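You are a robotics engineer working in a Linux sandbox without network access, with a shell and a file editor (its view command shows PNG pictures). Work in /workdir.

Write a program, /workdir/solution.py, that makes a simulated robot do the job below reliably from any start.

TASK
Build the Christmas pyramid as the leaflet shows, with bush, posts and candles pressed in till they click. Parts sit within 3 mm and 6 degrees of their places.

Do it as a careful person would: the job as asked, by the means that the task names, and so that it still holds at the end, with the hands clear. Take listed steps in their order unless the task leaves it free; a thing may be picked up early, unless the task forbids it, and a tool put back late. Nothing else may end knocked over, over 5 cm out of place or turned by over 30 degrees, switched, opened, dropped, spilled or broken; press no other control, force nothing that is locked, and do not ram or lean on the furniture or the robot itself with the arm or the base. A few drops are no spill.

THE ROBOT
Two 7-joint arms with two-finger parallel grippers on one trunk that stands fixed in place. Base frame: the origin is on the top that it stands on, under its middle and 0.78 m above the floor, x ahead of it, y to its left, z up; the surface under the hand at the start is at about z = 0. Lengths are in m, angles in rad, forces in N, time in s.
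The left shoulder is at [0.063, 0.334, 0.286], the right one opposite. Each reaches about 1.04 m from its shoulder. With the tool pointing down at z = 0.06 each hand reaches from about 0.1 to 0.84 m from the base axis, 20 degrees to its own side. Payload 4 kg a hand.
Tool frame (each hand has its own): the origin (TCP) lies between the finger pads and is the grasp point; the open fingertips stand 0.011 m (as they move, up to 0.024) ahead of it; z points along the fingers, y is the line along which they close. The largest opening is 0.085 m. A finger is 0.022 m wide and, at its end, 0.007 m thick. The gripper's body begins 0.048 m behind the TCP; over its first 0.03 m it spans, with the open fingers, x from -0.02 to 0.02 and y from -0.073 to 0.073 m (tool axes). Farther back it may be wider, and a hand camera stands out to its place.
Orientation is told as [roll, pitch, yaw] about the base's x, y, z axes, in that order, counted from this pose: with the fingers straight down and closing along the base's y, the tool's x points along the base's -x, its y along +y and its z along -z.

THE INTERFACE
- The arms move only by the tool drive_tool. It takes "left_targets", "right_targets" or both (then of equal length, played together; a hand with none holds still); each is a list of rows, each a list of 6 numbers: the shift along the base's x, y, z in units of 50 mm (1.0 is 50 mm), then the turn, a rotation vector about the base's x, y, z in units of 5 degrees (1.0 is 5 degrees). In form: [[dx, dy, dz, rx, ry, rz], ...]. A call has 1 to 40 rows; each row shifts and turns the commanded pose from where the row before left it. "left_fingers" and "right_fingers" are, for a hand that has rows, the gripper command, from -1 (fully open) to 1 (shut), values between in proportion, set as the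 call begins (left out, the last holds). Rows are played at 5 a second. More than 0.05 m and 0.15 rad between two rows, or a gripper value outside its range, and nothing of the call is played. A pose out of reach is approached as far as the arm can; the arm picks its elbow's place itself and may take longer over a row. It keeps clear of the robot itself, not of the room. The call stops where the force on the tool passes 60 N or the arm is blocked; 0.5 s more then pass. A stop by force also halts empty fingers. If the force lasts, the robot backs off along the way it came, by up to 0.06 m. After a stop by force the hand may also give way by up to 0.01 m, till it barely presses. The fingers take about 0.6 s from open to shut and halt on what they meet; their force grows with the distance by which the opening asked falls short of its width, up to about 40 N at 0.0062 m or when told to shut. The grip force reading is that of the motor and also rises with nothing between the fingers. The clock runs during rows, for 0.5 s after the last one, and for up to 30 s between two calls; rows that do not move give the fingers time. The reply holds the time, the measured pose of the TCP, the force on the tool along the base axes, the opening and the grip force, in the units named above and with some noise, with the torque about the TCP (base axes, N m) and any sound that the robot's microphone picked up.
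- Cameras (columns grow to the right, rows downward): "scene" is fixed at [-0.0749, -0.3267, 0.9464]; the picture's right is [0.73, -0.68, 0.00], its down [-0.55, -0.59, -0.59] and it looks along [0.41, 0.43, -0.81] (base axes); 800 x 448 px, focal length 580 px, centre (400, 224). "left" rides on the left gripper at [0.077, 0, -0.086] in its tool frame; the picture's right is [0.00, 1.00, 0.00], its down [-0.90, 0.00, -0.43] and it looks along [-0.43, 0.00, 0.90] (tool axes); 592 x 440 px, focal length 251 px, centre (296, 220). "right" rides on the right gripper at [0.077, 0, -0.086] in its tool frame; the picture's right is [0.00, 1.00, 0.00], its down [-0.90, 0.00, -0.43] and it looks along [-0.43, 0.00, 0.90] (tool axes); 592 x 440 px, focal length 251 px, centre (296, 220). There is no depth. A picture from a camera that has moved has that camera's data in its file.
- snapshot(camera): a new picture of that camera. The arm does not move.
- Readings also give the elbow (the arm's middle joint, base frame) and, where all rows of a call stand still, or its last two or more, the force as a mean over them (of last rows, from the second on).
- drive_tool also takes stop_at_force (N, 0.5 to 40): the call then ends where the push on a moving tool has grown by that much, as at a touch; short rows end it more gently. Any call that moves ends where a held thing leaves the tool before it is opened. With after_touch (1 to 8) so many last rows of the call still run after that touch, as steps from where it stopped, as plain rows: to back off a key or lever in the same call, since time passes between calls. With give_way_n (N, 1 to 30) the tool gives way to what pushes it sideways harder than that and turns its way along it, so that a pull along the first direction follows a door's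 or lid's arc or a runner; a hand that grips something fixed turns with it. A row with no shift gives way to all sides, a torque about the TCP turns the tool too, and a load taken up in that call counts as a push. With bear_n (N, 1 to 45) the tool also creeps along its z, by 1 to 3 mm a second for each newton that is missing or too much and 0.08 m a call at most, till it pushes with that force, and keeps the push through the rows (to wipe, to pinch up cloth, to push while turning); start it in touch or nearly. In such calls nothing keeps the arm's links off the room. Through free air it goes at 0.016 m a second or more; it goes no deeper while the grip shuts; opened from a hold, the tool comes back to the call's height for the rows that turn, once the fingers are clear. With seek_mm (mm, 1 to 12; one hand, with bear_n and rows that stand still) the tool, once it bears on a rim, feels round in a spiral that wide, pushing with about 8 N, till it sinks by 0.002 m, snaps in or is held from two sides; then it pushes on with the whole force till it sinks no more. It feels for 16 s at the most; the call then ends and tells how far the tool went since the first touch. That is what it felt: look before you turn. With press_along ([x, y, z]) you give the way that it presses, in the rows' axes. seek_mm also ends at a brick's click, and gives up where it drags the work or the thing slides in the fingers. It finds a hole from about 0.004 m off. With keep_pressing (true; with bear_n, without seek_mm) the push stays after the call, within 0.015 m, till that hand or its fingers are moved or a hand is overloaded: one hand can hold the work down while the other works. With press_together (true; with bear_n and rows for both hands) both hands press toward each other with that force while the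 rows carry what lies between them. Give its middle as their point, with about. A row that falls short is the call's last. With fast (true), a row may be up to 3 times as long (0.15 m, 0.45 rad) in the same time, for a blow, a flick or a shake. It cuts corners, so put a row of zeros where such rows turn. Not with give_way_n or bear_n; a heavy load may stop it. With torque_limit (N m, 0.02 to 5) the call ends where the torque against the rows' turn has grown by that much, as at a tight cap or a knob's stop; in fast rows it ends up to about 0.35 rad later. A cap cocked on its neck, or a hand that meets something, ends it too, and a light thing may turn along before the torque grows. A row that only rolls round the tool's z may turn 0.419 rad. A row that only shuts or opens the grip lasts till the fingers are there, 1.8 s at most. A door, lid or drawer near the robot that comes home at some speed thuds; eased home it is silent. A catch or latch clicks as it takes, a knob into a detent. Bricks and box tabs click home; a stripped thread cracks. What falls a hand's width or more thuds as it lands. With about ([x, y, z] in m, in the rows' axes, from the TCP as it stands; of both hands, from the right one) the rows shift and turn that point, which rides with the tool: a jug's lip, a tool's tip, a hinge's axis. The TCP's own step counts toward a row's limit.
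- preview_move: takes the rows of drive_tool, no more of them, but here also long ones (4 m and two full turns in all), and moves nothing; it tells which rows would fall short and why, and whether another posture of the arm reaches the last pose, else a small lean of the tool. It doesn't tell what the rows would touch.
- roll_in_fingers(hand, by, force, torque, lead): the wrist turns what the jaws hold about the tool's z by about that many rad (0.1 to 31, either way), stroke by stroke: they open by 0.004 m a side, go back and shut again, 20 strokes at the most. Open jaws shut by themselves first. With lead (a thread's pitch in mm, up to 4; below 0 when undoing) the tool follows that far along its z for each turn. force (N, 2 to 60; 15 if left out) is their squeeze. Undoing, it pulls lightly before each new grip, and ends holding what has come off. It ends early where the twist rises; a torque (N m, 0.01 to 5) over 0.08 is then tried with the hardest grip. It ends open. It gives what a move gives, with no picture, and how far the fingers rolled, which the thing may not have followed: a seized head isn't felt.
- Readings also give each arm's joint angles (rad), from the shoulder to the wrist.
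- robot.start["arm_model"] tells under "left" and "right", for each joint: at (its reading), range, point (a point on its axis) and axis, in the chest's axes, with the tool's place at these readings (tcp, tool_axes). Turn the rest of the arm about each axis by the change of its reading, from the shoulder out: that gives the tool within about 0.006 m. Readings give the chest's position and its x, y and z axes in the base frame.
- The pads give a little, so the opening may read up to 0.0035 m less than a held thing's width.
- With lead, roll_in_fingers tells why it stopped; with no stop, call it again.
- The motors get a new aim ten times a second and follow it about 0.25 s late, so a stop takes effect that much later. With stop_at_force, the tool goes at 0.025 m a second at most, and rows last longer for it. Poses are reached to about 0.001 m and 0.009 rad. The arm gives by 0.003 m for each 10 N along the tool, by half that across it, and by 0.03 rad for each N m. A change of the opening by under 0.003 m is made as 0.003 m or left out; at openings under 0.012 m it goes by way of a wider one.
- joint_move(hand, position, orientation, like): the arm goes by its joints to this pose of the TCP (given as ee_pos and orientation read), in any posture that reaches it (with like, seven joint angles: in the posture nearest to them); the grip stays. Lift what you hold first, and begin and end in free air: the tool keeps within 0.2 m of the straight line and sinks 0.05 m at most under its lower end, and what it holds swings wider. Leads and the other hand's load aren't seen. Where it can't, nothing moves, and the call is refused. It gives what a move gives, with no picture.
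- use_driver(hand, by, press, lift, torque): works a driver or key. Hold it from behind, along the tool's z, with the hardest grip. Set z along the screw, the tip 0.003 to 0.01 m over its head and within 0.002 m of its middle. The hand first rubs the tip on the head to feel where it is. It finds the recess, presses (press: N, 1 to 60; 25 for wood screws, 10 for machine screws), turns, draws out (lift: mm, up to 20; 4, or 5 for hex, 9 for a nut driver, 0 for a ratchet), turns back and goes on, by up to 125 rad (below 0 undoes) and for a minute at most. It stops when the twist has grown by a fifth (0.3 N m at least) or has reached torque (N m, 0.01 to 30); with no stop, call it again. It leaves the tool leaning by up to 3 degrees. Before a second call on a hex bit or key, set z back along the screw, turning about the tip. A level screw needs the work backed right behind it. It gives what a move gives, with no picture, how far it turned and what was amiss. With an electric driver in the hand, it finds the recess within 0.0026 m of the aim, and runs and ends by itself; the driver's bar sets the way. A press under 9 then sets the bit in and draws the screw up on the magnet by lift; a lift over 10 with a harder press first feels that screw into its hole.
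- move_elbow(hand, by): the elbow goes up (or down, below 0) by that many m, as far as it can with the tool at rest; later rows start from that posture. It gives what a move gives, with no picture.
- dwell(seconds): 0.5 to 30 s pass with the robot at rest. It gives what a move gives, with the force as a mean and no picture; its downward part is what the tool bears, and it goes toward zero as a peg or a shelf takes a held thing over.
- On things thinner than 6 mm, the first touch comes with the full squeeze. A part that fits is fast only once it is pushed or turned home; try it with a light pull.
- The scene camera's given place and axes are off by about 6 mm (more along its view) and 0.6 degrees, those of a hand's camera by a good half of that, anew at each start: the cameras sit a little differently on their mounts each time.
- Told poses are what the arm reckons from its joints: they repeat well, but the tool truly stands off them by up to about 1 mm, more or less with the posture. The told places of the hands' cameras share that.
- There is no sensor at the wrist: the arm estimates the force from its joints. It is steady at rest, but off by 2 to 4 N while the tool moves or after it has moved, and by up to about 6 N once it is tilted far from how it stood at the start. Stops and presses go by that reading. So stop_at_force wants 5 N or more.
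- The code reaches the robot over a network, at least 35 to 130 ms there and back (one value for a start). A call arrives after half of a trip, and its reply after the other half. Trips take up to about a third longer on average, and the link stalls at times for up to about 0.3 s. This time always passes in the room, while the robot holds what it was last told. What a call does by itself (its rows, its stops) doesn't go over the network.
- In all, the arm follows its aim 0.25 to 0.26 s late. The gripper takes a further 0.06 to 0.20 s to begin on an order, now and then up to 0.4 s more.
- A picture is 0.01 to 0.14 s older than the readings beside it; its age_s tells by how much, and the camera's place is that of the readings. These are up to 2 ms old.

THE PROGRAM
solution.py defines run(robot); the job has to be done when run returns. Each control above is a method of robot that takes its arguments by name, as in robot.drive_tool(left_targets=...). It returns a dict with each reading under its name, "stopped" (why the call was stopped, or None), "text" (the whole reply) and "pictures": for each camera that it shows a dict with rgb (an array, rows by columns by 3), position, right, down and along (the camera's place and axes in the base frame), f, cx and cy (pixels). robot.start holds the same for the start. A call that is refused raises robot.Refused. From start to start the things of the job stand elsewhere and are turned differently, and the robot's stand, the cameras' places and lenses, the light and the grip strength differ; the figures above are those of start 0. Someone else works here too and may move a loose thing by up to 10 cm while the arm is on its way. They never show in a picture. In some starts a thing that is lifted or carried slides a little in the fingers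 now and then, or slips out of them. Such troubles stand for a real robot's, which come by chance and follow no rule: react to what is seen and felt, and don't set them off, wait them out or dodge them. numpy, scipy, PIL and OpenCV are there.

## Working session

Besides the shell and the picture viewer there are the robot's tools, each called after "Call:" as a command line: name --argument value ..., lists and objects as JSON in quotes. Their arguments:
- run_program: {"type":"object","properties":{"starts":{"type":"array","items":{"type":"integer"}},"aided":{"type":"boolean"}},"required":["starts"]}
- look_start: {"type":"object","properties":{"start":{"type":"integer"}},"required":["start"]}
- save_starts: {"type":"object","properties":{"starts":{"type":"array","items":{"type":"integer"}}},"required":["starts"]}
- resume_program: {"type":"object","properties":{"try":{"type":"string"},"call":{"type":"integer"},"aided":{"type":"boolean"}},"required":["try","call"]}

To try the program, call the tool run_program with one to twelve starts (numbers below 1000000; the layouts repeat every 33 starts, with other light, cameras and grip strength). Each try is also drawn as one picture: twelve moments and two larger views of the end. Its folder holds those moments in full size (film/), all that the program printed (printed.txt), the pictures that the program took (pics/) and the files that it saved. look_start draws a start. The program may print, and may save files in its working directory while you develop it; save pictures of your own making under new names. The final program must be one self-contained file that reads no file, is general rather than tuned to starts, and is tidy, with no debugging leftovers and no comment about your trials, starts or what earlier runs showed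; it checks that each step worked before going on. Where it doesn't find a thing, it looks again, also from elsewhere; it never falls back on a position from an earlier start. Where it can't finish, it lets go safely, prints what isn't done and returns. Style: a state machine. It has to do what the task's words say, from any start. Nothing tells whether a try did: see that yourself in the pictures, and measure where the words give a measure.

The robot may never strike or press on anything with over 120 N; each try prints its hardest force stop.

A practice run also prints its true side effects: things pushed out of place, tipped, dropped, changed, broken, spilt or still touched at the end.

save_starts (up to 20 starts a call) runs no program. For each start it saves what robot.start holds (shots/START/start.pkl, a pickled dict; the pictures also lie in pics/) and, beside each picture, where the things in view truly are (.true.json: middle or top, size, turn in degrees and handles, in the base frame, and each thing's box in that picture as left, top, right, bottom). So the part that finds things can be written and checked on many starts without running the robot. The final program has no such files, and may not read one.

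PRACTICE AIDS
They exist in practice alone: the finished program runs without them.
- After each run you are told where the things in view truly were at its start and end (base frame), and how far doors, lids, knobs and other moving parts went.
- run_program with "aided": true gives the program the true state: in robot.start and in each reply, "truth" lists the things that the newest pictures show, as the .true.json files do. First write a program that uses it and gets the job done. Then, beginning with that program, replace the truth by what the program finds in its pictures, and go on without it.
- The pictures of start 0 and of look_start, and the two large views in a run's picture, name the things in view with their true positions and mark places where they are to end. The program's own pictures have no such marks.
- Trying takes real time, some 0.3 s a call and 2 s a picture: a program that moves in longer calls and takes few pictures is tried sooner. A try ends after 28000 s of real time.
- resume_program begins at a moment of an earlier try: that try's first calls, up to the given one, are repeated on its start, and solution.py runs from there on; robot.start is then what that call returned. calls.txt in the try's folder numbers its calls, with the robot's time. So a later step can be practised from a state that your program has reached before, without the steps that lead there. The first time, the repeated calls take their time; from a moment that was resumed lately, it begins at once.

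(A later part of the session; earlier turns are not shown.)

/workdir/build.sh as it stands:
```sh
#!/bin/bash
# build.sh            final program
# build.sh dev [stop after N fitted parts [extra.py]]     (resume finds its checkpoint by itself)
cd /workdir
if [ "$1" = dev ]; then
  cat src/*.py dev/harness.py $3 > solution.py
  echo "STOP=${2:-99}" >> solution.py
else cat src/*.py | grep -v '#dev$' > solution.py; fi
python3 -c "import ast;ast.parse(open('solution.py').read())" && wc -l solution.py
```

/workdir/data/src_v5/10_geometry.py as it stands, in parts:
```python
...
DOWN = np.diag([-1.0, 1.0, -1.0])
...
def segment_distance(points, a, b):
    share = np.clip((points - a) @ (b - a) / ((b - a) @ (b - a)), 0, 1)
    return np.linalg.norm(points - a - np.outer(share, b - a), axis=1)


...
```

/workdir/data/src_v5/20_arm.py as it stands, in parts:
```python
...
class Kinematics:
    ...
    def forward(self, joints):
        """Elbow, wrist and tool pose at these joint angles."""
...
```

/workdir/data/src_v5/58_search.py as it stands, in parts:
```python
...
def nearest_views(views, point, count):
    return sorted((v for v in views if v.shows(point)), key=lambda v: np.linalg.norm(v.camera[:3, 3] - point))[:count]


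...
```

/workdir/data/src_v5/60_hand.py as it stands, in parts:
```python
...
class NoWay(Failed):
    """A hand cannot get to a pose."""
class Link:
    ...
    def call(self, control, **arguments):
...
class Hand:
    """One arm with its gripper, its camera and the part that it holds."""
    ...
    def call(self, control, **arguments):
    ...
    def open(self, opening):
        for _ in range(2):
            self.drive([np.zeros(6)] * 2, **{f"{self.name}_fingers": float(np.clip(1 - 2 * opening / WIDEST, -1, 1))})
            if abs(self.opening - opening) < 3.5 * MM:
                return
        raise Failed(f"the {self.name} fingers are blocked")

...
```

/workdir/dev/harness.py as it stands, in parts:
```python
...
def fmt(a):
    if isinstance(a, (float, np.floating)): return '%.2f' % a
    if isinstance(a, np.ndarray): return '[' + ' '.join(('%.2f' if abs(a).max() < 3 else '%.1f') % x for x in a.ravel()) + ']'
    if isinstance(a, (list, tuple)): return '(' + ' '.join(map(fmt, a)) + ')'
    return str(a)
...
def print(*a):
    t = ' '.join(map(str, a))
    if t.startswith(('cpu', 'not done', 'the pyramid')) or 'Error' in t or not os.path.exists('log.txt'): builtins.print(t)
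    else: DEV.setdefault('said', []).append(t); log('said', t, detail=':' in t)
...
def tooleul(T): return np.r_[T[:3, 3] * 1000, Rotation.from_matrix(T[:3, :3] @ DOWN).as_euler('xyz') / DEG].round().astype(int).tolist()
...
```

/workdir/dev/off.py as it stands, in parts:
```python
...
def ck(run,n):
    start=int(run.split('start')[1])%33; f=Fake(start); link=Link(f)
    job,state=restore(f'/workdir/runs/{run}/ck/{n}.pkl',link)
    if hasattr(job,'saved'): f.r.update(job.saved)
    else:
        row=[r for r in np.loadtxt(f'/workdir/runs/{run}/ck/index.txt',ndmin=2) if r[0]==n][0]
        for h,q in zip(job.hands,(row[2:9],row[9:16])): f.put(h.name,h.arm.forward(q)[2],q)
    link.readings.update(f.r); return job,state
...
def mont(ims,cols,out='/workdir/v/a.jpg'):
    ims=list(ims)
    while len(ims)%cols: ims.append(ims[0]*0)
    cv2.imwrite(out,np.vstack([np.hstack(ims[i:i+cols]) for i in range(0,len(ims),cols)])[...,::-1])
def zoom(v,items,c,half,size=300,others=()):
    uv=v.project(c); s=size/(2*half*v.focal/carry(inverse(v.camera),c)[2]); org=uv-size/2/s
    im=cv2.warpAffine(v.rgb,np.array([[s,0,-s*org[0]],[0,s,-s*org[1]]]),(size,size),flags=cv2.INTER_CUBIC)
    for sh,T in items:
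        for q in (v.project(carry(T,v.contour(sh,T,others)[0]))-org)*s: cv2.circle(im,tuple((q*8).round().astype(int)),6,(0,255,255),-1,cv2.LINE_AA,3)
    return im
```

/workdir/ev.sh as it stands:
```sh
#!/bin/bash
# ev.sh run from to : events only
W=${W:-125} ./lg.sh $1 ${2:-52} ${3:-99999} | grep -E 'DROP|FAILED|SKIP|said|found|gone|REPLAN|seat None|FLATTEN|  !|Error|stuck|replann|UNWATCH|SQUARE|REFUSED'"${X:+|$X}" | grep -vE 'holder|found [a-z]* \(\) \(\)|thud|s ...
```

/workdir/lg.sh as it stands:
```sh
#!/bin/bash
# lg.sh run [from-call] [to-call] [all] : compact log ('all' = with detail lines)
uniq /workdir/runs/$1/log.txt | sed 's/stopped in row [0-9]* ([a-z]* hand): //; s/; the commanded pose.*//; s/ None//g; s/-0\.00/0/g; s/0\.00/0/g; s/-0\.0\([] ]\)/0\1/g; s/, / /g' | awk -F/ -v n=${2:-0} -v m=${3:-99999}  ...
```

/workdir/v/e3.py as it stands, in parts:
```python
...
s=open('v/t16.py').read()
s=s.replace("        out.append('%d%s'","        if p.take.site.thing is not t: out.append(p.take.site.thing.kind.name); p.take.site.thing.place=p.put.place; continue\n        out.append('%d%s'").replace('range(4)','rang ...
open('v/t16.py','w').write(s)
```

```bash
cd /workdir; for r in 16 24 27 ; do echo "== $r"; W=115 ./ev.sh 020_start$r | head -42; done
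```

```text
== 16
138/251 REFUSED it found no way there; nothing moved
140/257 DROP turntable [384.2 96.4 236.9 1.7 -2.8 -87.0]
239/454 SKIP turntable
290/518 FAILED INSERT the post does not go in
292/523 REPLAN 1 0.01 (359 53 138 0 1 150)
306/552 FAILED ALIGN the foot is not seen
306/552 REPLAN 0 0.04 (360 189 138 0 1 150)
316/572 REPLAN 0 0.01 (358 190 131 0 3 150)
394/665 FAILED INSERT the post does not go in
396/670 REPLAN 1 0.04 (360 54 137 0 0 120)
412/706 FAILED ALIGN the foot is not seen
412/706 REPLAN 1 0.15 (359 53 137 0 0 -150)
421/724 REPLAN 1 0.02 (359 52 130 0 2 -150)
433/749 FAILED ALIGN the foot is not seen
433/749 REPLAN 1 0.08 (360 51 130 0 2 -120)
444/764 FAILED INSERT the right hand ended 9 mm and 1 degrees short
446/769 REPLAN 1 0.13 (361 52 128 0 0 -45)
457/786 FAILED INSERT the right hand ended 9 mm and 0 degrees short
459/790 REPLAN 1 0.19 (361 53 128 0 3 30)
470/808 FAILED INSERT the right hand ended 9 mm and 0 degrees short
472/812 REPLAN 1 0.46 (359 56 127 0 2 -75)
486/834 FAILED INSERT the right hand ended 7 mm and 1 degrees short
488/839 REPLAN 1 0.66 (361 53 127 0 3 60)
664/1104 DROP candle [440.0 -8.1 86.0 0.1 -0.1 -36.8]
676/1137 found candle (0.63 0.18) ((440 -8 9 0 0 -9))
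696/1184 FAILED ALIGN the foot is not seen
696/1184 REPLAN 0 0.04 (435 173 94 0 12 -30)
709/1218 FAILED ALIGN the foot is not seen
709/1218 REPLAN 1 0.07 (435 65 94 0 12 -30)
723/1255 FAILED ALIGN the foot is not seen
723/1255 REPLAN 1 0.09 (435 67 94 0 12 0)
737/1295 FAILED ALIGN the foot is not seen
737/1295 REPLAN 0.39 (203 -36 75 0 12 0)
772/1370 FAILED ALIGN the foot is not seen
772/1370 REPLAN 1 0.31 (434 69 94 0 12 30)
785/1409 FAILED ALIGN the foot is not seen
785/1409 REPLAN 0 0.36 (435 176 94 0 12 0)
799/1448 FAILED ALIGN the foot is not seen
799/1448 REPLAN 0 1.15 (434 178 94 0 12 30)
813/1487 FAILED ALIGN the foot is not seen
813/1487 REPLAN 0.45 (203 -36 75 0 12 0)
850/1554 FAILED ALIGN the foot is not seen
== 24
61/135 DROP bush [374.9 21.1 67.9 0.0 -0.1 -80.2]
72/164 found bush (0.62 0.31) ((376 32 18 -95 71 -15))
75/172 FAILED APPROACH the right hand has no clear way
101/234 found bush (0.75 0.26) ((209 47 32 -179 1 -10))
124/288 FAILED APPROACH the right hand has no clear way
131/306 replanning (0 0.15)
139/332 replanning (0 0.14)
142/349 FAILED APPROACH the left hand has no clear way
   x3
162/406 replanning (0 0.14)
167/424 FAILED APPROACH the right hand has no clear way
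   x1
176/449 replanning (0 0.17)
179/463 FAILED APPROACH the right hand has no clear way
185/487 REFUSED it found no way there; nothing moved
   x36
227/689 FAILED APPROACH the left hand has no clear way
233/706 REFUSED it found no way there; nothing moved
   x36
270/841 FAILED APPROACH the left hand has no clear way
294/894 replanning (0.05 3.11)
299/907 FAILED APPROACH the left hand has no clear way
310/931 REFUSED it found no way there; nothing moved
473/1166 UNWATCHED 0.69
622/1389 UNWATCHED 0.87
896/1787 DROP vane [405.2 164.3 170.5 -12.9 5.5 -111.7]
907/1817 found vane (0.81 0.33) ((468 150 29 133 0 -119))
910/1830 FLATTEN left (399 96 54 0 0 113) [467.7 149.7 29.4 133.3 -0.3 -119.4] (truth [1.32 0.28 -0.18] -30 133)
920/1858 found vane (0.85 0.33) ((460 151 37 150 5 -119))
1035/2045 found vane (0.86 0.38) ((503 349 2 -23 4 -124))
1073/2113 SQUARE 7.62
== 27
91/178 DROP spindle [470.4 -331.3 184.0 -0.5 -0.3 -49.9]
102/210 found spindle (0.60 0.58) ((470 -331 8 0 0 -2))
149/292 DROP turntable [228.3 -276.4 129.5 16.8 44.3 160.5]
162/335 found turntable (0.83 0.13) ((234 -285 9 0 0 32))
240/440 UNWATCHED 0.67
318/567 DROP post [389.5 -229.6 91.8 -0.4 -0.4 168.3]
329/593 gone candle 0.15 238.31 [335.5 -310.7 7.8 0 0 14.0]
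329/593 found post (0.73 0.19) ((394 -243 18 88 70 -30))
367/696 found candle (0.54 0.39) ((-96 -700 11 -97 80 171))
401/755 FAILED APPROACH the right hand has no clear way
406/764 FAILED APPROACH the post is not where it was
415/788 found post (0.76 0.32) ((394 -243 17 87 72 -31))
420/803 replanning (0.05 3.14)
424/811 FAILED APPROACH the right hand has no clear way
   x2
463/897 REFUSED it found no way there; nothing moved
477/931 DROP beam [181.6 -29.5 111.3 -0.3 -3.1 -22.5]
486/947 found beam (0.74 0.40) ((181 -31 14 1 10 158))
602/1123 DROP candle [491.6 -216.6 78.0 0.2 -0.1 -47.5]
613/1155 found candle (0.43 0.18) ((494 -221 9 -5 0 9))
652/1225 FAILED APPROACH the candle is not where it was
677/1280 found candle (0.75 0.25) ((340 -312 25 -146 79 35))
680/1298 FAILED APPROACH the left hand has no clear way
   x1
687/1317 FAILED APPROACH the candle is not where it was
697/1354 found candle (0.80 0.15) ((340 -312 25 175 82 -5))
763/1468 DROP hub [466.2 -56.0 205.4 0.3 0.4 0]
776/1502 found hub (0.40) ((490 -38 41 -146 43 -128))
835/1622 SKIP hub
```

```bash
cd /workdir
./build.sh dev; grep -n '^1[23][0-9]' runs/020_start6/calls.txt | sed -n 5,14p | cut -c1-220; cat > v/t17.py <<'E'
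exec(open('/workdir/dev/off.py').read())
run,n=sys.argv[1],int(sys.argv[2]); job,st=ck(run,n); print(st.name,job.hand.name); h=job.hand
for x in job.hands: print(x.name,x.joints,tooleul(x.tool))
def show(*a,**k): pass
class Done(BaseException): pass
cnt=[0]
def mj(s,goal,joints,splits=2):
    builtins.print(s.name,'from',fmt(s.joints),tooleul(s.tool),'\n   to',fmt(joints),tooleul(goal),'range',fmt(s.arm.high)); cnt[0]+=1
    if cnt[0]>2: raise Done()
    raise NoWay('x')
Hand.move_joints=mj
try: getattr(job,'on_'+st.name.lower())()
except Done: pass
E
python3 v/t17.py 020_start6 131 2>&1 | cut -c1-200; W=200 ./lg.sh 020_start6 122 131 all | uniq | head -12
```

```text
2542 solution.py
124:124 231.5 s drive_tool
125:125 233.5 s drive_tool
126:126 235.1 s drive_tool
127:127 236.6 s drive_tool
128:128 239.7 s drive_tool
129:129 241.7 s drive_tool
130:130 243.2 s drive_tool
131:131 247.8 s joint_move
132:132 358.2 s joint_move
133:133 360.1 s joint_move
RECOVER right
left [-0.88  0.18  0.02  1.58 -0.    1.38  0.4 ] [300, 630, 330, 0, 0, -151]
right [-1.23  0.37 -1.49  1.9  -1.64 -0.03 -0.2 ] [644, -251, 476, -65, -35, 96]
REPLAN 0 1.35 (353 -68 92 0 -42 -60)
123/230 ~close 0.90 729.07 moved [-0.59 0.16 0.62 -0.21 -0.06 -0.16] (truth [0.11 -0.37 0.19] 81.00 8)
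126/235 ~grasped 20.10 of 20 [0.38 0.25 -0.30 0.20 -0.06 0.06] [0.20 -1.60 0.20]
127/236 ~-- ALIGN cpu 63 real 527
130/243 REFUSED joint_move was refused: it found no way there; nothing moved
131/247 REFUSED joint_move was refused: it found no way there; nothing moved
131/247 detour 0.02 (420 -200 380 0 0 180)
131/247 REFUSED joint_move was refused: it found no way there; nothing moved
131/247 detour 0.02 (360 -480 380 0 0 180)
131/247 REFUSED joint_move was refused: it found no way there; nothing moved
131/247 detour 0.02 (420 -200 380 0 0 -106)
131/247 REFUSED joint_move was refused: it found no way there; nothing moved
131/247 detour 0.02 (360 -480 380 0 0 -106)
```

```bash
cd /workdir; cat > v/t17.py <<'E'
exec(open('/workdir/dev/off.py').read())
run,n=sys.argv[1],int(sys.argv[2]); job,st=ck(run,n); print(st.name,job.hand.name); h=job.hand
def show(*a,**k): pass
def checkpoint(*a): pass
class Done(BaseException): pass
cnt=[0]
def stats(s,a,b):
    P=np.array([s.arm.forward(a+u*(b-a))[2][:3,3] for u in np.linspace(0,1,21)])
    return 'dev %.3f sink %.3f'%(segment_distance(P,P[0],P[-1]).max(),min(P[0,2],P[-1,2])-P[:,2].min())
def mj(s,goal,joints,splits=2):
    builtins.print(s.name,'from',fmt(s.joints),tooleul(s.tool),'\n   to',fmt(joints),tooleul(goal),[stats(s,s.joints,s.joints+u*(joints-s.joints)) for u in (1,.5,.25)]); cnt[0]+=1
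    if cnt[0]>=int(sys.argv[3]): raise Done()
    raise NoWay('x')
Hand.move_joints=mj
try: job.run(st)
except Done: pass
builtins.print('other',fmt(job.hand.other.joints),tooleul(job.hand.other.tool))
E
python3 v/t17.py 020_start6 127 1 2>&1 | cut -c1-200;python3 v/t17.py 020_start6 131 3 2>&1 | cut -c1-200; ls runs/020_start9/ck | sort -n | awk '$1>435 && $1<500' | xargs; ls runs/020_start24/ck | sort -n | awk '$1>175 && $1<240' | xargs; sed -n 443,452p runs/020_start9/calls.txt | xargs
```

```text
ALIGN right
  ! drive_tool None snap
  ! drive_tool None snap
right from [-1.51 0.69 -2.08 2.24 -1.95 -1.09 -1.21] [449, -407, 280, -2, -34, -8] 
   to [1.01 0.59 0.00 1.38 0.63 1.57 0.95] [443, -68, 283, 0, -42, -60] ['dev 0.195 sink 0.116', 'dev 0.151 sink 0.000', 'dev 0.038 sink 0.000']
other [-0.88 0.18 0.02 1.58 -0.00 1.38 0.40] [300, 630, 330, 0, 0, -151]
RECOVER right
REPLAN 0 1.35 (353 -68 92 0 -42 -60)
right from [-1.23 0.37 -1.49 1.90 -1.64 -0.03 -0.20] [644, -251, 476, -65, -35, 96] 
   to [1.06 0.37 -0.00 1.25 0.65 1.88 1.12] [389, -103, 433, 0, -42, -60] ['dev 0.192 sink 0.122', 'dev 0.101 sink 0.000', 'dev 0.030 sink 0.000']
detour 0.02 (420 -200 380 0 0 180)
right from [-1.23 0.37 -1.49 1.90 -1.64 -0.03 -0.20] [644, -251, 476, -65, -35, 96] 
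   to [0.35 0.16 0.00 1.44 -0.00 1.53 -0.35] [420, -200, 380, 0, 0, 180] ['dev 0.182 sink 0.016', 'dev 0.053 sink 0.000', 'dev 0.014 sink 0.000']
detour 0.02 (360 -480 380 0 0 180)
right from [-1.23 0.37 -1.49 1.90 -1.64 -0.03 -0.20] [644, -251, 476, -65, -35, 96] 
   to [-0.46 0.05 -0.00 1.57 -0.00 1.52 0.46] [360, -480, 380, 0, 0, 180] ['dev 0.066 sink 0.017', 'dev 0.024 sink 0.000', 'dev 0.011 sink 0.000']
other [-0.88 0.18 0.02 1.58 -0.00 1.38 0.40] [300, 630, 330, 0, 0, -151]
50.pkl 444.pkl 492.pkl
176.pkl 179.pkl 227.pkl
443 760.7 s drive_tool 444 762.1 s drive_tool 445 767.1 s joint_move 446 769.9 s joint_move 447 771.4 s drive_tool 448 776.5 s joint_move 449 780.5 s joint_move 450 782.9 s joint_move 451 791.0 s joint_move 452 796.0 s joint_move
```

```bash
cd /workdir; sed -n 183,228p runs/020_start24/calls.txt | awk '{printf "%s %s %s; ", $1,$2,substr($4,1,1)}'; echo; W=110 ./lg.sh 020_start24 179 196 all | head -24; python3 v/t17.py 020_start24 179 3 2>&1 | cut -c1-190 | tail -9;  python3 v/t17.py 020_start9 444 1 2>&1 | cut -c1-190 | tail -4
```

```text
183 482.8 j; 184 482.9 s; 185 487.0 j; 186 492.4 j; 187 495.4 j; 188 496.8 d; 189 505.1 j; 190 506.3 d; 191 511.8 j; 192 514.9 j; 193 522.6 j; 194 528.0 j; 195 531.1 j; 196 532.5 d; 197 540.5 j; 198 541.7 d; 199 547.1 j; 200 550.1 j; 201 557.8 j; 202 563.2 j; 203 566.3 j; 204 574.3 j; 205 575.5 d; 206 580.9 j; 207 584.0 j; 208 586.0 j; 209 595.0 j; 210 600.5 j; 211 603.5 j; 212 611.5 j; 213 616.9 j; 214 619.9 j; 215 627.6 j; 216 633.1 j; 217 636.2 j; 218 646.5 j; 219 647.7 d; 220 653.1 j; 221 656.2 j; 222 663.9 j; 223 669.4 j; 224 672.4 j; 225 680.8 j; 226 686.2 j; 227 689.2 j; 228 692.7 d; 
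179/463 ~close 0.78 91.00 moved [-0.2 -0.3 23.3 179.7 7.3 -0.6] (truth [1.55 1.16 1.42] -22.00 90)
179/463 ~said approach: the right hand has no clear way
179/463 FAILED APPROACH the right hand has no clear way
179/463 ~-- RECOVER cpu 147 real 852
179/463 ~cost 7.95 1.44 2.81
179/463 ~cost 7.98 1.44 2.84
179/463 ~cost 7.99 1.44 2.85
179/463 ~cost 8.02 1.44 2.88
179/463 ~cost 8.07 1.44 2.93
179/463 ~cost 8.10 1.44 2.96
179/463 ~cost 8.17 1.44 3.03
179/463 ~cost 8.19 1.44 3.05
179/463 ~cost 8.30 1.44 3.16
179/463 ~cost 5.95 1.44 0.81
179/463 ~cost 4.17 1.03 1.07
179/463 PLAN bush left seat cost 1.44 0.81 grasp (20 0 12 0 90 0) take (219 -273 38 0 4 70) 36 put (223 -195 3
184/482 ~close 0.83 90.38 moved [0.0 0.8 21.5 178.0 -2.6 -1.7] (truth [1.40 -0.34 0.97] -22.00 90)
184/482 detour 0.02 (420 200 380 0 0 180)
185/487 REFUSED joint_move was refused: it found no way there; nothing moved
186/492 REFUSED joint_move was refused: it found no way there; nothing moved
187/495 REFUSED joint_move was refused: it found no way there; nothing moved
187/495 detour 0.02 (360 480 380 0 0 180)
190/506 REFUSED joint_move was refused: it found no way there; nothing moved
191/511 REFUSED joint_move was refused: it found no way there; nothing moved
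right from [0.57 0.50 0.00 2.15 0.44 1.10 0.33] [288, -323, 137, 0, -39, -110] 
   to [-0.90 0.18 0.00 1.58 0.00 1.38 0.40] [300, -630, 330, 0, 0, 151] ['dev 0.059 sink 0.000', 'dev 0.012 sink 0.000', 'dev 0.003 sink 0.000']
detour 0.02 (420 -200 380 0 0 180)
right from [0.57 0.50 0.00 2.15 0.44 1.10 0.33] [288, -323, 137, 0, -39, -110] 
   to [0.35 0.16 -0.00 1.44 0.00 1.53 -0.35] [420, -200, 380, 0, 0, 180] ['dev 0.035 sink 0.000', 'dev 0.008 sink 0.000', 'dev 0.002 sink 0.000']
detour 0.02 (360 -480 380 0 0 180)
right from [0.57 0.50 0.00 2.15 0.44 1.10 0.33] [288, -323, 137, 0, -39, -110] 
   to [-0.46 0.05 -0.00 1.57 0.00 1.52 0.46] [360, -480, 380, 0, 0, 180] ['dev 0.037 sink 0.000', 'dev 0.009 sink 0.000', 'dev 0.002 sink 0.000']
other [-0.85 0.18 0.06 1.58 -0.01 1.38 0.41] [300, 630, 330, 0, 0, -151]
ALIGN left
left from [1.41 0.87 -0.07 1.70 0.41 1.26 0.25] [199, 33, 61, 0, -42, 66] 
   to [1.92 0.84 0.27 1.68 0.71 1.22 -2.50] [215, -85, 147, 5, 56, -157] ['dev 0.015 sink 0.000', 'dev 0.004 sink 0.000', 'dev 0.001 sink 0.000']
other [-0.87 0.18 0.04 1.58 -0.01 1.38 0.41] [300, -630, 330, 0, 0, 151]
```

```bash
cd /workdir; cat > dev/x1.py <<'E'
def experiment(job, state):
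    h = job.hand; P = builtins.print
    def tryit(tag, q, like=True, goal=None):
        goal = h.arm.forward(q)[2] if goal is None else goal
        a = dict(like=q.tolist()) if like else {}
        try:
            h.call("joint_move", hand=h.name, position=goal[:3, 3].tolist(), orientation=Rotation.from_matrix(goal[:3, :3] @ DOWN).as_euler("xyz").tolist(), **a)
            P(tag, 'ok', fmt(h.joints), 'asked', fmt(q)); return True
        except NoWay as e: P(tag, 'refused', fmt(q))
    q0 = h.joints; P(fmt(q0), fmt(h.arm.low), fmt(h.arm.high))
    goal = np.array([-0.46, 0.05, 0, 1.57, 0, 1.52, 0.46])
    tryit('same', q0)
    for j, d in ((0, .1), (5, .2), (5, .4), (4, .5), (2, .4)):
        q = h.joints; q[j] += d; tryit('j%d' % j, q)
    tryit('full', goal) or tryit('nolike', goal, False)
E
./build.sh dev 99 dev/x1.py
```

```text
2557 solution.py
```

Call:
resume_program --try "020_start6" --call 131

```text
start 6: the program ran to its end; ended at 262 s after 12 calls; force stops 7, the hardest at 76 N; side effects: pyr plate is still touched; picture: runs/021_start6/film.png
truly, at the start (base frame, m): pyramid foot middle [0.36, -0.08, 0.025], turned -90.0 degrees; steel spindle middle [0.47, -0.33, 0.097], turned -90.0 degrees; white turntable middle [0.518, -0.421, 0.021], turned 81.0 degrees; turned spruce middle [0.402, -0.232, 0.038], turned -90.0 degrees; turned spruce middle [0.402, -0.284, 0.038], turned -90.0 degrees; turned spruce middle [0.264, -0.527, 0.011], turned -151.0 degrees; red hub middle [0.455, 0.07, 0.027], turned -90.0 degrees; wooden vane middle [0.176, 0.394, 0.007], turned 76.0 degrees; wooden vane middle [0.253, 0.216, 0.022], turned -90.0 degrees; wooden vane middle [0.253, 0.15, 0.022], turned -90.0 degrees; wooden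 vane middle [0.309, 0.368, 0.007], turned 65.0 degrees; wooden vane middle [0.413, 0.216, 0.022], turned -90.0 degrees; wooden vane middle [0.413, 0.15, 0.022], turned -90.0 degrees; brass bush middle [0.287, 0.101, 0.021], turned 44.0 degrees; turned post middle [0.47, -0.21, 0.083], turned -90.0 degrees; turned post middle [0.47, -0.27, 0.083], turned -90.0 degrees
truly, at the end (base frame, m): pyramid foot middle [0.36, -0.08, 0.025], turned -90.0 degrees; steel spindle middle [0.36, -0.08, 0.12], turned -65.0 degrees; white turntable middle [0.682, -0.738, 0.775], turned -17.0 degrees; turned spruce middle [0.402, -0.232, 0.038], turned -90.0 degrees; turned spruce middle [0.402, -0.284, 0.038], turned -90.0 degrees; turned spruce middle [0.264, -0.527, 0.011], turned -151.0 degrees; red hub middle [0.455, 0.07, 0.027], turned -90.0 degrees; wooden vane middle [0.176, 0.394, 0.007], turned 76.0 degrees; wooden vane middle [0.253, 0.216, 0.022], turned -90.0 degrees; wooden vane middle [0.253, 0.15, 0.022], turned -90.0 degrees; wooden vane middle [0.309, 0.368, 0.007], turned 65.0 degrees; wooden vane middle [0.413, 0.216, 0.022], turned -90.0 degrees; wooden vane middle [0.413, 0.15, 0.022], turned -90.0 degrees; brass bush middle [0.36, -0.08, 0.041], turned 6.0 degrees; turned post middle [0.47, -0.21, 0.083], turned -90.0 degrees; turned post middle [0.47, -0.27, 0.083], turned -90.0 degrees
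[-1.23 0.37 -1.49 1.90 -1.64 -0.03 -0.21] [-3.1 -2.2 -3.1 0.0 -3.1 -2.0 -3.1] [3.1 2.2 3.1 2.5 3.1 2.0 3.1]
same ok [-1.16 0.37 -1.39 1.86 -1.63 0.01 -0.20] asked [-1.23 0.37 -1.49 1.90 -1.64 -0.03 -0.21]
j0 ok [-1.13 0.50 -1.53 1.75 -1.57 -0.05 -0.07] asked [-1.06 0.37 -1.39 1.86 -1.63 0.01 -0.20]
j5 ok [-1.17 0.48 -1.58 1.67 -1.60 -0.00 -0.06] asked [-1.13 0.50 -1.53 1.75 -1.57 0.15 -0.07]
j5 ok [-1.13 0.33 -1.18 1.74 -1.81 0.10 -0.03] asked [-1.17 0.48 -1.58 1.67 -1.60 0.40 -0.06]
j4 ok [-1.19 0.30 -1.22 1.22 -1.45 -0.08 0.08] asked [-1.13 0.33 -1.18 1.74 -1.31 0.10 -0.03]
j2 ok [-1.13 0.32 -0.75 1.20 -1.43 -0.06 0.06] asked [-1.19 0.30 -0.82 1.22 -1.45 -0.08 0.08]
full refused [-0.46 0.05 0.00 1.57 0.00 1.52 0.46]
nolike refused [-0.46 0.05 0.00 1.57 0.00 1.52 0.46]
```

```bash
cd /workdir; cut -c1-200 runs/021_start6/log.txt | head -14; ls runs/021_start6/film | xargs; f=$(ls runs/021_start6/film/*); python3 - <<'E'
import cv2,glob,numpy as np
f=sorted(glob.glob('/workdir/runs/021_start6/film/*'))
ims=[cv2.resize(cv2.imread(x),(500,330)) for x in (f[0],f[3],f[-1])]
cv2.imwrite('/workdir/v/a.jpg',np.hstack(ims))
E
```

```text
0/0 resume 31.00 /workdir/runs/020_start6/ck 131
133/250   ! joint_move stopped (right hand): the force on the tool passed its limit at 76 N (the readings are from after the stop); the commanded pose is now the measured one None
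134/251   ! dwell stopped (right hand): the force on the tool passed its limit at 74 N (the readings are from after the stop); the commanded pose is now the measured one None
135/251   ! joint_move stopped (right hand): the force on the tool passed its limit at 72 N (the readings are from after the stop); the commanded pose is now the measured one None
136/252   ! dwell stopped (right hand): the force on the tool passed its limit at 68 N (the readings are from after the stop); the commanded pose is now the measured one None
137/253   ! joint_move stopped (right hand): the force on the tool passed its limit at 60 N (the readings are from after the stop); the commanded pose is now the measured one None
138/254   ! dwell stopped (right hand): the arm was blocked; the commanded pose is now the measured one None
139/257   ! joint_move stopped (right hand): the force on the tool passed its limit at 74 N (the readings are from after the stop); the commanded pose is now the measured one None
140/259   ! dwell stopped (right hand): the force on the tool passed its limit at 72 N (the readings are from after the stop); the commanded pose is now the measured one None
141/261 REFUSED joint_move was refused: it found no way there; nothing moved
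141/261 REFUSED joint_move was refused: it found no way there; nothing moved
00_0s.png 01_17s.png 02_28s.png 03_48s.png 04_66s.png 05_85s.png 06_125s.png 07_148s.png 08_175s.png 09_207s.png 10_231s.png 11_262s.png
```

View /workdir/v/a.jpg

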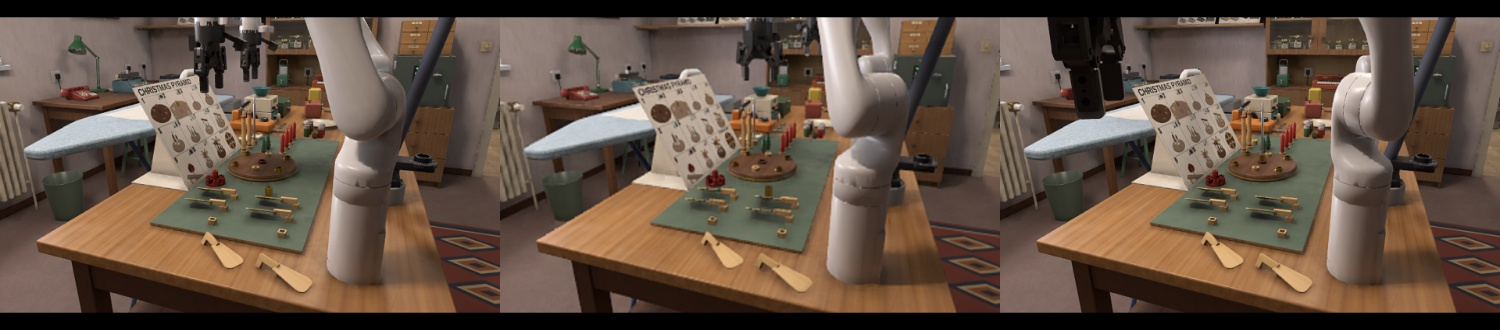

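```bash
cd /workdir; ./build.sh dev; cat > v/t18.py <<'E'
# t18.py size  run:ck:x,y,z:half[:n] ... crops of FIND views
exec(open('/workdir/dev/off.py').read())
ims=[]; size=int(sys.argv[1])
for spec in sys.argv[2:]:
    run,n,c,half,*k=spec.split(':'); job,st=ck(run,int(n)); c=np.array(eval(c))/1000
    for v in nearest_views(job.views,c,9)[:int(k[0]) if k else 2]:
        im=zoom(v,[],c,float(half)/1000,size).copy(); cv2.putText(im,run[4:]+':'+n,(2,12),0,.45,(255,255,0)); ims.append(im)
mont(ims,1800//size)
E
for r in 18 16 25 27; do ls runs/020_start$r/ck | sort -n | awk -F. -v r=$r '(r==18&&$1>570&&$1<610)||(r==16&&$1>140&&$1<180)||(r==25&&$1>430&&$1<450)||(r==27&&$1>765&&$1<800)' | xargs; done; python3 v/t18.py 300 020_start6:50:264,-527,11:130:1 020_start18:579:400,-90,30:130:3 020_start16:152:413,98,45:100:2 020_start25:440:230,-173,32:110:2 020_start27:776:502,-35,32:60:2 020_start1:370:342,-72,87:90:2
```

```text
2542 solution.py
579.pkl 600.pkl
142.pkl 153.pkl 175.pkl
431.pkl 440.pkl
776.pkl 784.pklTraceback (most recent call last):
  File "/workdir/v/t18.py", line 5, in <module>
    run,n,c,half,*k=spec.split(':'); job,st=ck(run,int(n)); c=np.array(eval(c))/1000
                                            ~~^^^^^^^^^^^^
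  File "<string>", line 9, in ck
  File "solution.py", line 2519, in restore
    return U(open(path, 'rb')).load()
             ~~~~^^^^^^^^^^^^
FileNotFoundError: [Errno 2] No such file or directory: '/workdir/runs/020_start16/ck/152.pkl'
```

```bash
cd /workdir; python3 v/t18.py 300 020_start6:50:264,-527,11:130:1 020_start18:579:400,-90,30:130:3 020_start16:153:413,98,45:100:2 020_start25:440:230,-173,32:110:2 020_start27:776:502,-35,32:60:2 020_start1:370:342,-72,87:90:2
```

```text
(no output)
```

View /workdir/v/a.jpg

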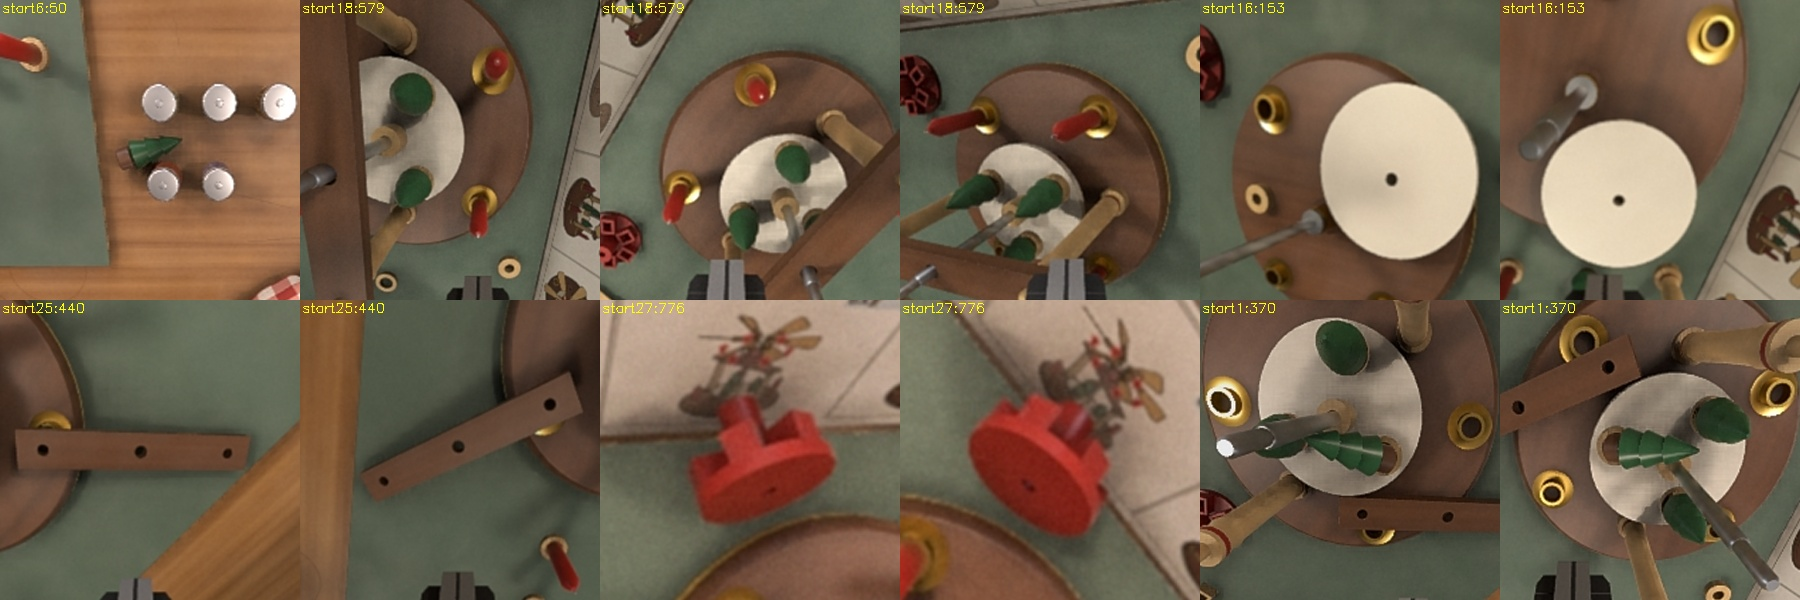

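```bash
cd /workdir; wc -l src/*.py; cat build.sh; cat src/10_geometry.py src/20_arm.py
```

```text
   115 src/10_geometry.py
    86 src/20_arm.py
   162 src/30_shapes.py
    81 src/40_parts.py
    55 src/45_gripper.py
   200 src/50_vision.py
    28 src/55_calibrate.py
   160 src/58_search.py
   158 src/60_hand.py
   324 src/65_world.py
   363 src/70_plan.py
   185 src/75_measure.py
   537 src/80_job.py
  2454 total
#!/bin/bash
# build.sh            final program
# build.sh dev [stop after N fitted parts [extra.py]]     (resume finds its checkpoint by itself)
cd /workdir
if [ "$1" = dev ]; then
  cat src/*.py dev/harness.py $3 > solution.py
  echo "STOP=${2:-99}" >> solution.py
else cat src/*.py | grep -v '#dev$' > solution.py; fi
python3 -c "import ast;ast.parse(open('solution.py').read())" && wc -l solution.py
import enum
import functools
import heapq
import itertools
import math
import re
from dataclasses import dataclass, field, replace

import cv2
import numpy as np
from scipy import ndimage
from scipy.spatial.transform import Rotation

MM = 0.001
DEG = math.pi / 180
X, Y, Z = np.eye(3)
HANDS = ("left", "right")
DOWN = np.diag([-1.0, 1.0, -1.0])


# ---------------------------------------------------------------- rigid motions

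def unit(v):
    v = np.asarray(v, float)
    return v / np.maximum(np.linalg.norm(v, axis=-1, keepdims=True), 1e-12)


def wrap(angle, period=2 * math.pi):
    return (angle + period / 2) % period - period / 2


def turn(vector):
    """Rotation matrix of a rotation vector."""
    return cv2.Rodrigues(np.asarray(vector, float).reshape(3, 1))[0]


def rotvec(matrix):
    return Rotation.from_matrix(matrix[:3, :3]).as_rotvec()


def pose(position=(0, 0, 0), rotation=None):
    out = np.eye(4)
    out[:3, 3] = position
    if rotation is not None:
        out[:3, :3] = rotation
    return out


def inverse(t):
    return pose(-t[:3, :3].T @ t[:3, 3], t[:3, :3].T)


def carry(t, points):
    return np.asarray(points) @ t[:3, :3].T + t[:3, 3]


def shifted(t, by):
    return pose(t[:3, 3] + by, t[:3, :3])


def difference(a, b):
    """The shift and the rotation vector that take one pose to another."""
    return np.r_[b[:3, 3] - a[:3, 3], rotvec(b[:3, :3] @ a[:3, :3].T)]


def nudge(place, step, pivot):
    """A pose moved by a shift and by a turn about a point."""
    rotation = turn(step[3:])
    return pose(pivot + step[:3] + rotation @ (place[:3, 3] - pivot), rotation @ place[:3, :3])


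def between(a, b, share):
    return nudge(a, share * difference(a, b), a[:3, 3])


def gap(a, b):
    """Distance and angle from one pose to another."""
    cosine = (np.trace(b[:3, :3] @ a[:3, :3].T) - 1) / 2
    return float(np.linalg.norm(b[:3, 3] - a[:3, 3])), math.acos(min(1.0, max(-1.0, cosine)))


def swing(a, b):
    """The least rotation that takes direction a to direction b."""
    axis = np.cross(a, b)
    if np.linalg.norm(axis) < 1e-9:
        axis = 1e-12 * np.cross(a, X if abs(a[0]) < 0.9 else Y)
    return turn(axis / np.linalg.norm(axis) * math.atan2(np.linalg.norm(axis), np.dot(a, b)))


def yaw_of(t):
    return math.atan2(t[1, 0] - t[0, 1], t[0, 0] + t[1, 1])


def lean_of(t):
    return math.acos(min(1.0, max(-1.0, t[2, 2])))


def level(vector):
    return vector * np.array([1.0, 1.0, 0.0])


def spun_like(place, other):
    """A pose turned about its own z so as to come as near as it can to another's orientation."""
    return pose(place[:3, 3], swing(other[:3, 2], place[:3, 2]) @ other[:3, :3])


def segment_distance(points, a, b):
    share = np.clip((points - a) @ (b - a) / ((b - a) @ (b - a)), 0, 1)
    return np.linalg.norm(points - a - np.outer(share, b - a), axis=1)


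def tool_turn(yaw=0.0, pitch=0.0, roll=0.0):
    """Tool orientation; a positive pitch lifts the camera's side."""
    return turn(Z * yaw) @ turn(Y * pitch) @ turn(X * roll) @ DOWN


# ---------------------------------------------------------------- arm kinematics

def spin_z(a):
    c, s, zero = np.cos(a), np.sin(a), np.zeros_like(a)
    return np.stack([c, -s, zero, s, c, zero, zero, zero, zero + 1], -1).reshape(*np.shape(a), 3, 3)


def spin_y(a):
    c, s, zero = np.cos(a), np.sin(a), np.zeros_like(a)
    return np.stack([c, zero, s, zero, zero + 1, zero, -s, zero, c], -1).reshape(*np.shape(a), 3, 3)


class Kinematics:
    """An arm with a ball shoulder, an elbow and a ball wrist, sized from the robot's arm model."""

    SWIVELS = np.linspace(-1.2, 1.2, 13)

    def __init__(self, model, chest):
        now, points, axes = np.eye(4), [], []
        for at, point, axis in zip(model["at"], model["point"], model["axis"]):
            points.append(carry(now, point))
            axes.append(now[:3, :3] @ axis)
            back = turn(-at * unit(axis))
            now = now @ pose(point - back @ point, back)
        tcp = carry(now, model["tcp"])
        self.sign = np.sign([a[1] + a[2] for a in axes])
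        self.shoulder = np.array([points[0][0], points[0][1], points[1][2]]) + chest
        self.upper = points[3][2] - points[1][2]
        self.fore = points[5][2] - points[3][2]
        self.hand = tcp[2] - points[5][2]
        self.rest = now[:3, :3] @ np.array(model["tool_axes"]).T
        self.low, self.high = np.array(model["range"]).T

    def forward(self, joints):
        """Elbow, wrist and tool pose at these joint angles."""
        q = np.asarray(joints) * self.sign
        r = spin_z(q[0]) @ spin_y(q[1])
        elbow = self.shoulder + self.upper * r[:, 2]
        r = r @ spin_z(q[2]) @ spin_y(q[3])
        wrist = elbow + self.fore * r[:, 2]
        r = r @ spin_z(q[4]) @ spin_y(q[5]) @ spin_z(q[6])
        return elbow, wrist, pose(wrist + self.hand * r[:, 2], r @ self.rest)

    def postures(self, tool, swivels=SWIVELS):
        """Joint angles that reach a tool pose, and their costs (infinite beyond the limits)."""
        wrist = tool[:3, 3] - self.hand * tool[:3, 2]
        line = wrist - self.shoulder
        span = np.linalg.norm(line)
        bend = (span ** 2 - self.upper ** 2 - self.fore ** 2) / (2 * self.upper * self.fore)
        if abs(bend) > 0.97:
            return np.zeros((1, 7)), np.array([np.inf])
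        line = line / span
        rise = math.acos((self.upper ** 2 + span ** 2 - self.fore ** 2) / (2 * self.upper * span))
        up = unit(Z - line * line[2])
        swivel = np.tile(swivels, 4)
        back = np.repeat([1.0, 1.0, -1.0, -1.0], len(swivels))
        flip = np.repeat([1.0, -1.0, 1.0, -1.0], len(swivels))
        upper = math.cos(rise) * line + math.sin(rise) * (
            np.outer(np.cos(swivel), up) + np.outer(np.sin(swivel), np.cross(line, up)))
        q1 = np.arctan2(back * upper[:, 1], back * upper[:, 0])
        q2 = back * np.arccos(upper[:, 2])
        r = spin_z(q1) @ spin_y(q2)
        fore = np.einsum("nji,nj->ni", r, wrist - self.shoulder - self.upper * upper)
        q3 = np.arctan2(fore[:, 1], fore[:, 0])
        q4 = np.full_like(q1, math.acos(bend))
        r = (r @ spin_z(q3) @ spin_y(q4)).transpose(0, 2, 1) @ tool[:3, :3] @ self.rest.T
        q5 = np.arctan2(flip * r[:, 1, 2], flip * r[:, 0, 2])
        q6 = flip * np.arccos(np.clip(r[:, 2, 2], -1, 1))
        q7 = np.arctan2(flip * r[:, 2, 1], -flip * r[:, 2, 0])
        q = np.stack([q1, q2, q3, q4, q5, q6, q7], 1) * self.sign
        room = np.minimum(q - self.low, self.high - q)
        room[:, 3] *= 3
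        cost = (swivel ** 2 + 0.15 * q3 ** 2 + 0.1 * q5 ** 2 + 6 * np.maximum(0, 1 - q4) ** 2
                + 8 * (np.maximum(0, 0.5 - room) ** 2).sum(1) + 12 * np.maximum(0, 0.45 - abs(q6)) ** 2)
        return q, np.where(room.min(1) > 0.12, cost, np.inf)

    def best(self, tool):
        q, cost = self.postures(tool)
        return q[cost.argmin()], float(cost.min())

    def nearest(self, tool, joints):
        """The posture for a tool pose that lies next to these joint angles, if there is one."""
        q, cost = self.postures(tool)
        change = np.where(np.isfinite(cost), np.linalg.norm(q - joints, axis=1), np.inf)
        return q[change.argmin()] if change.min() < 1.8 else None
```

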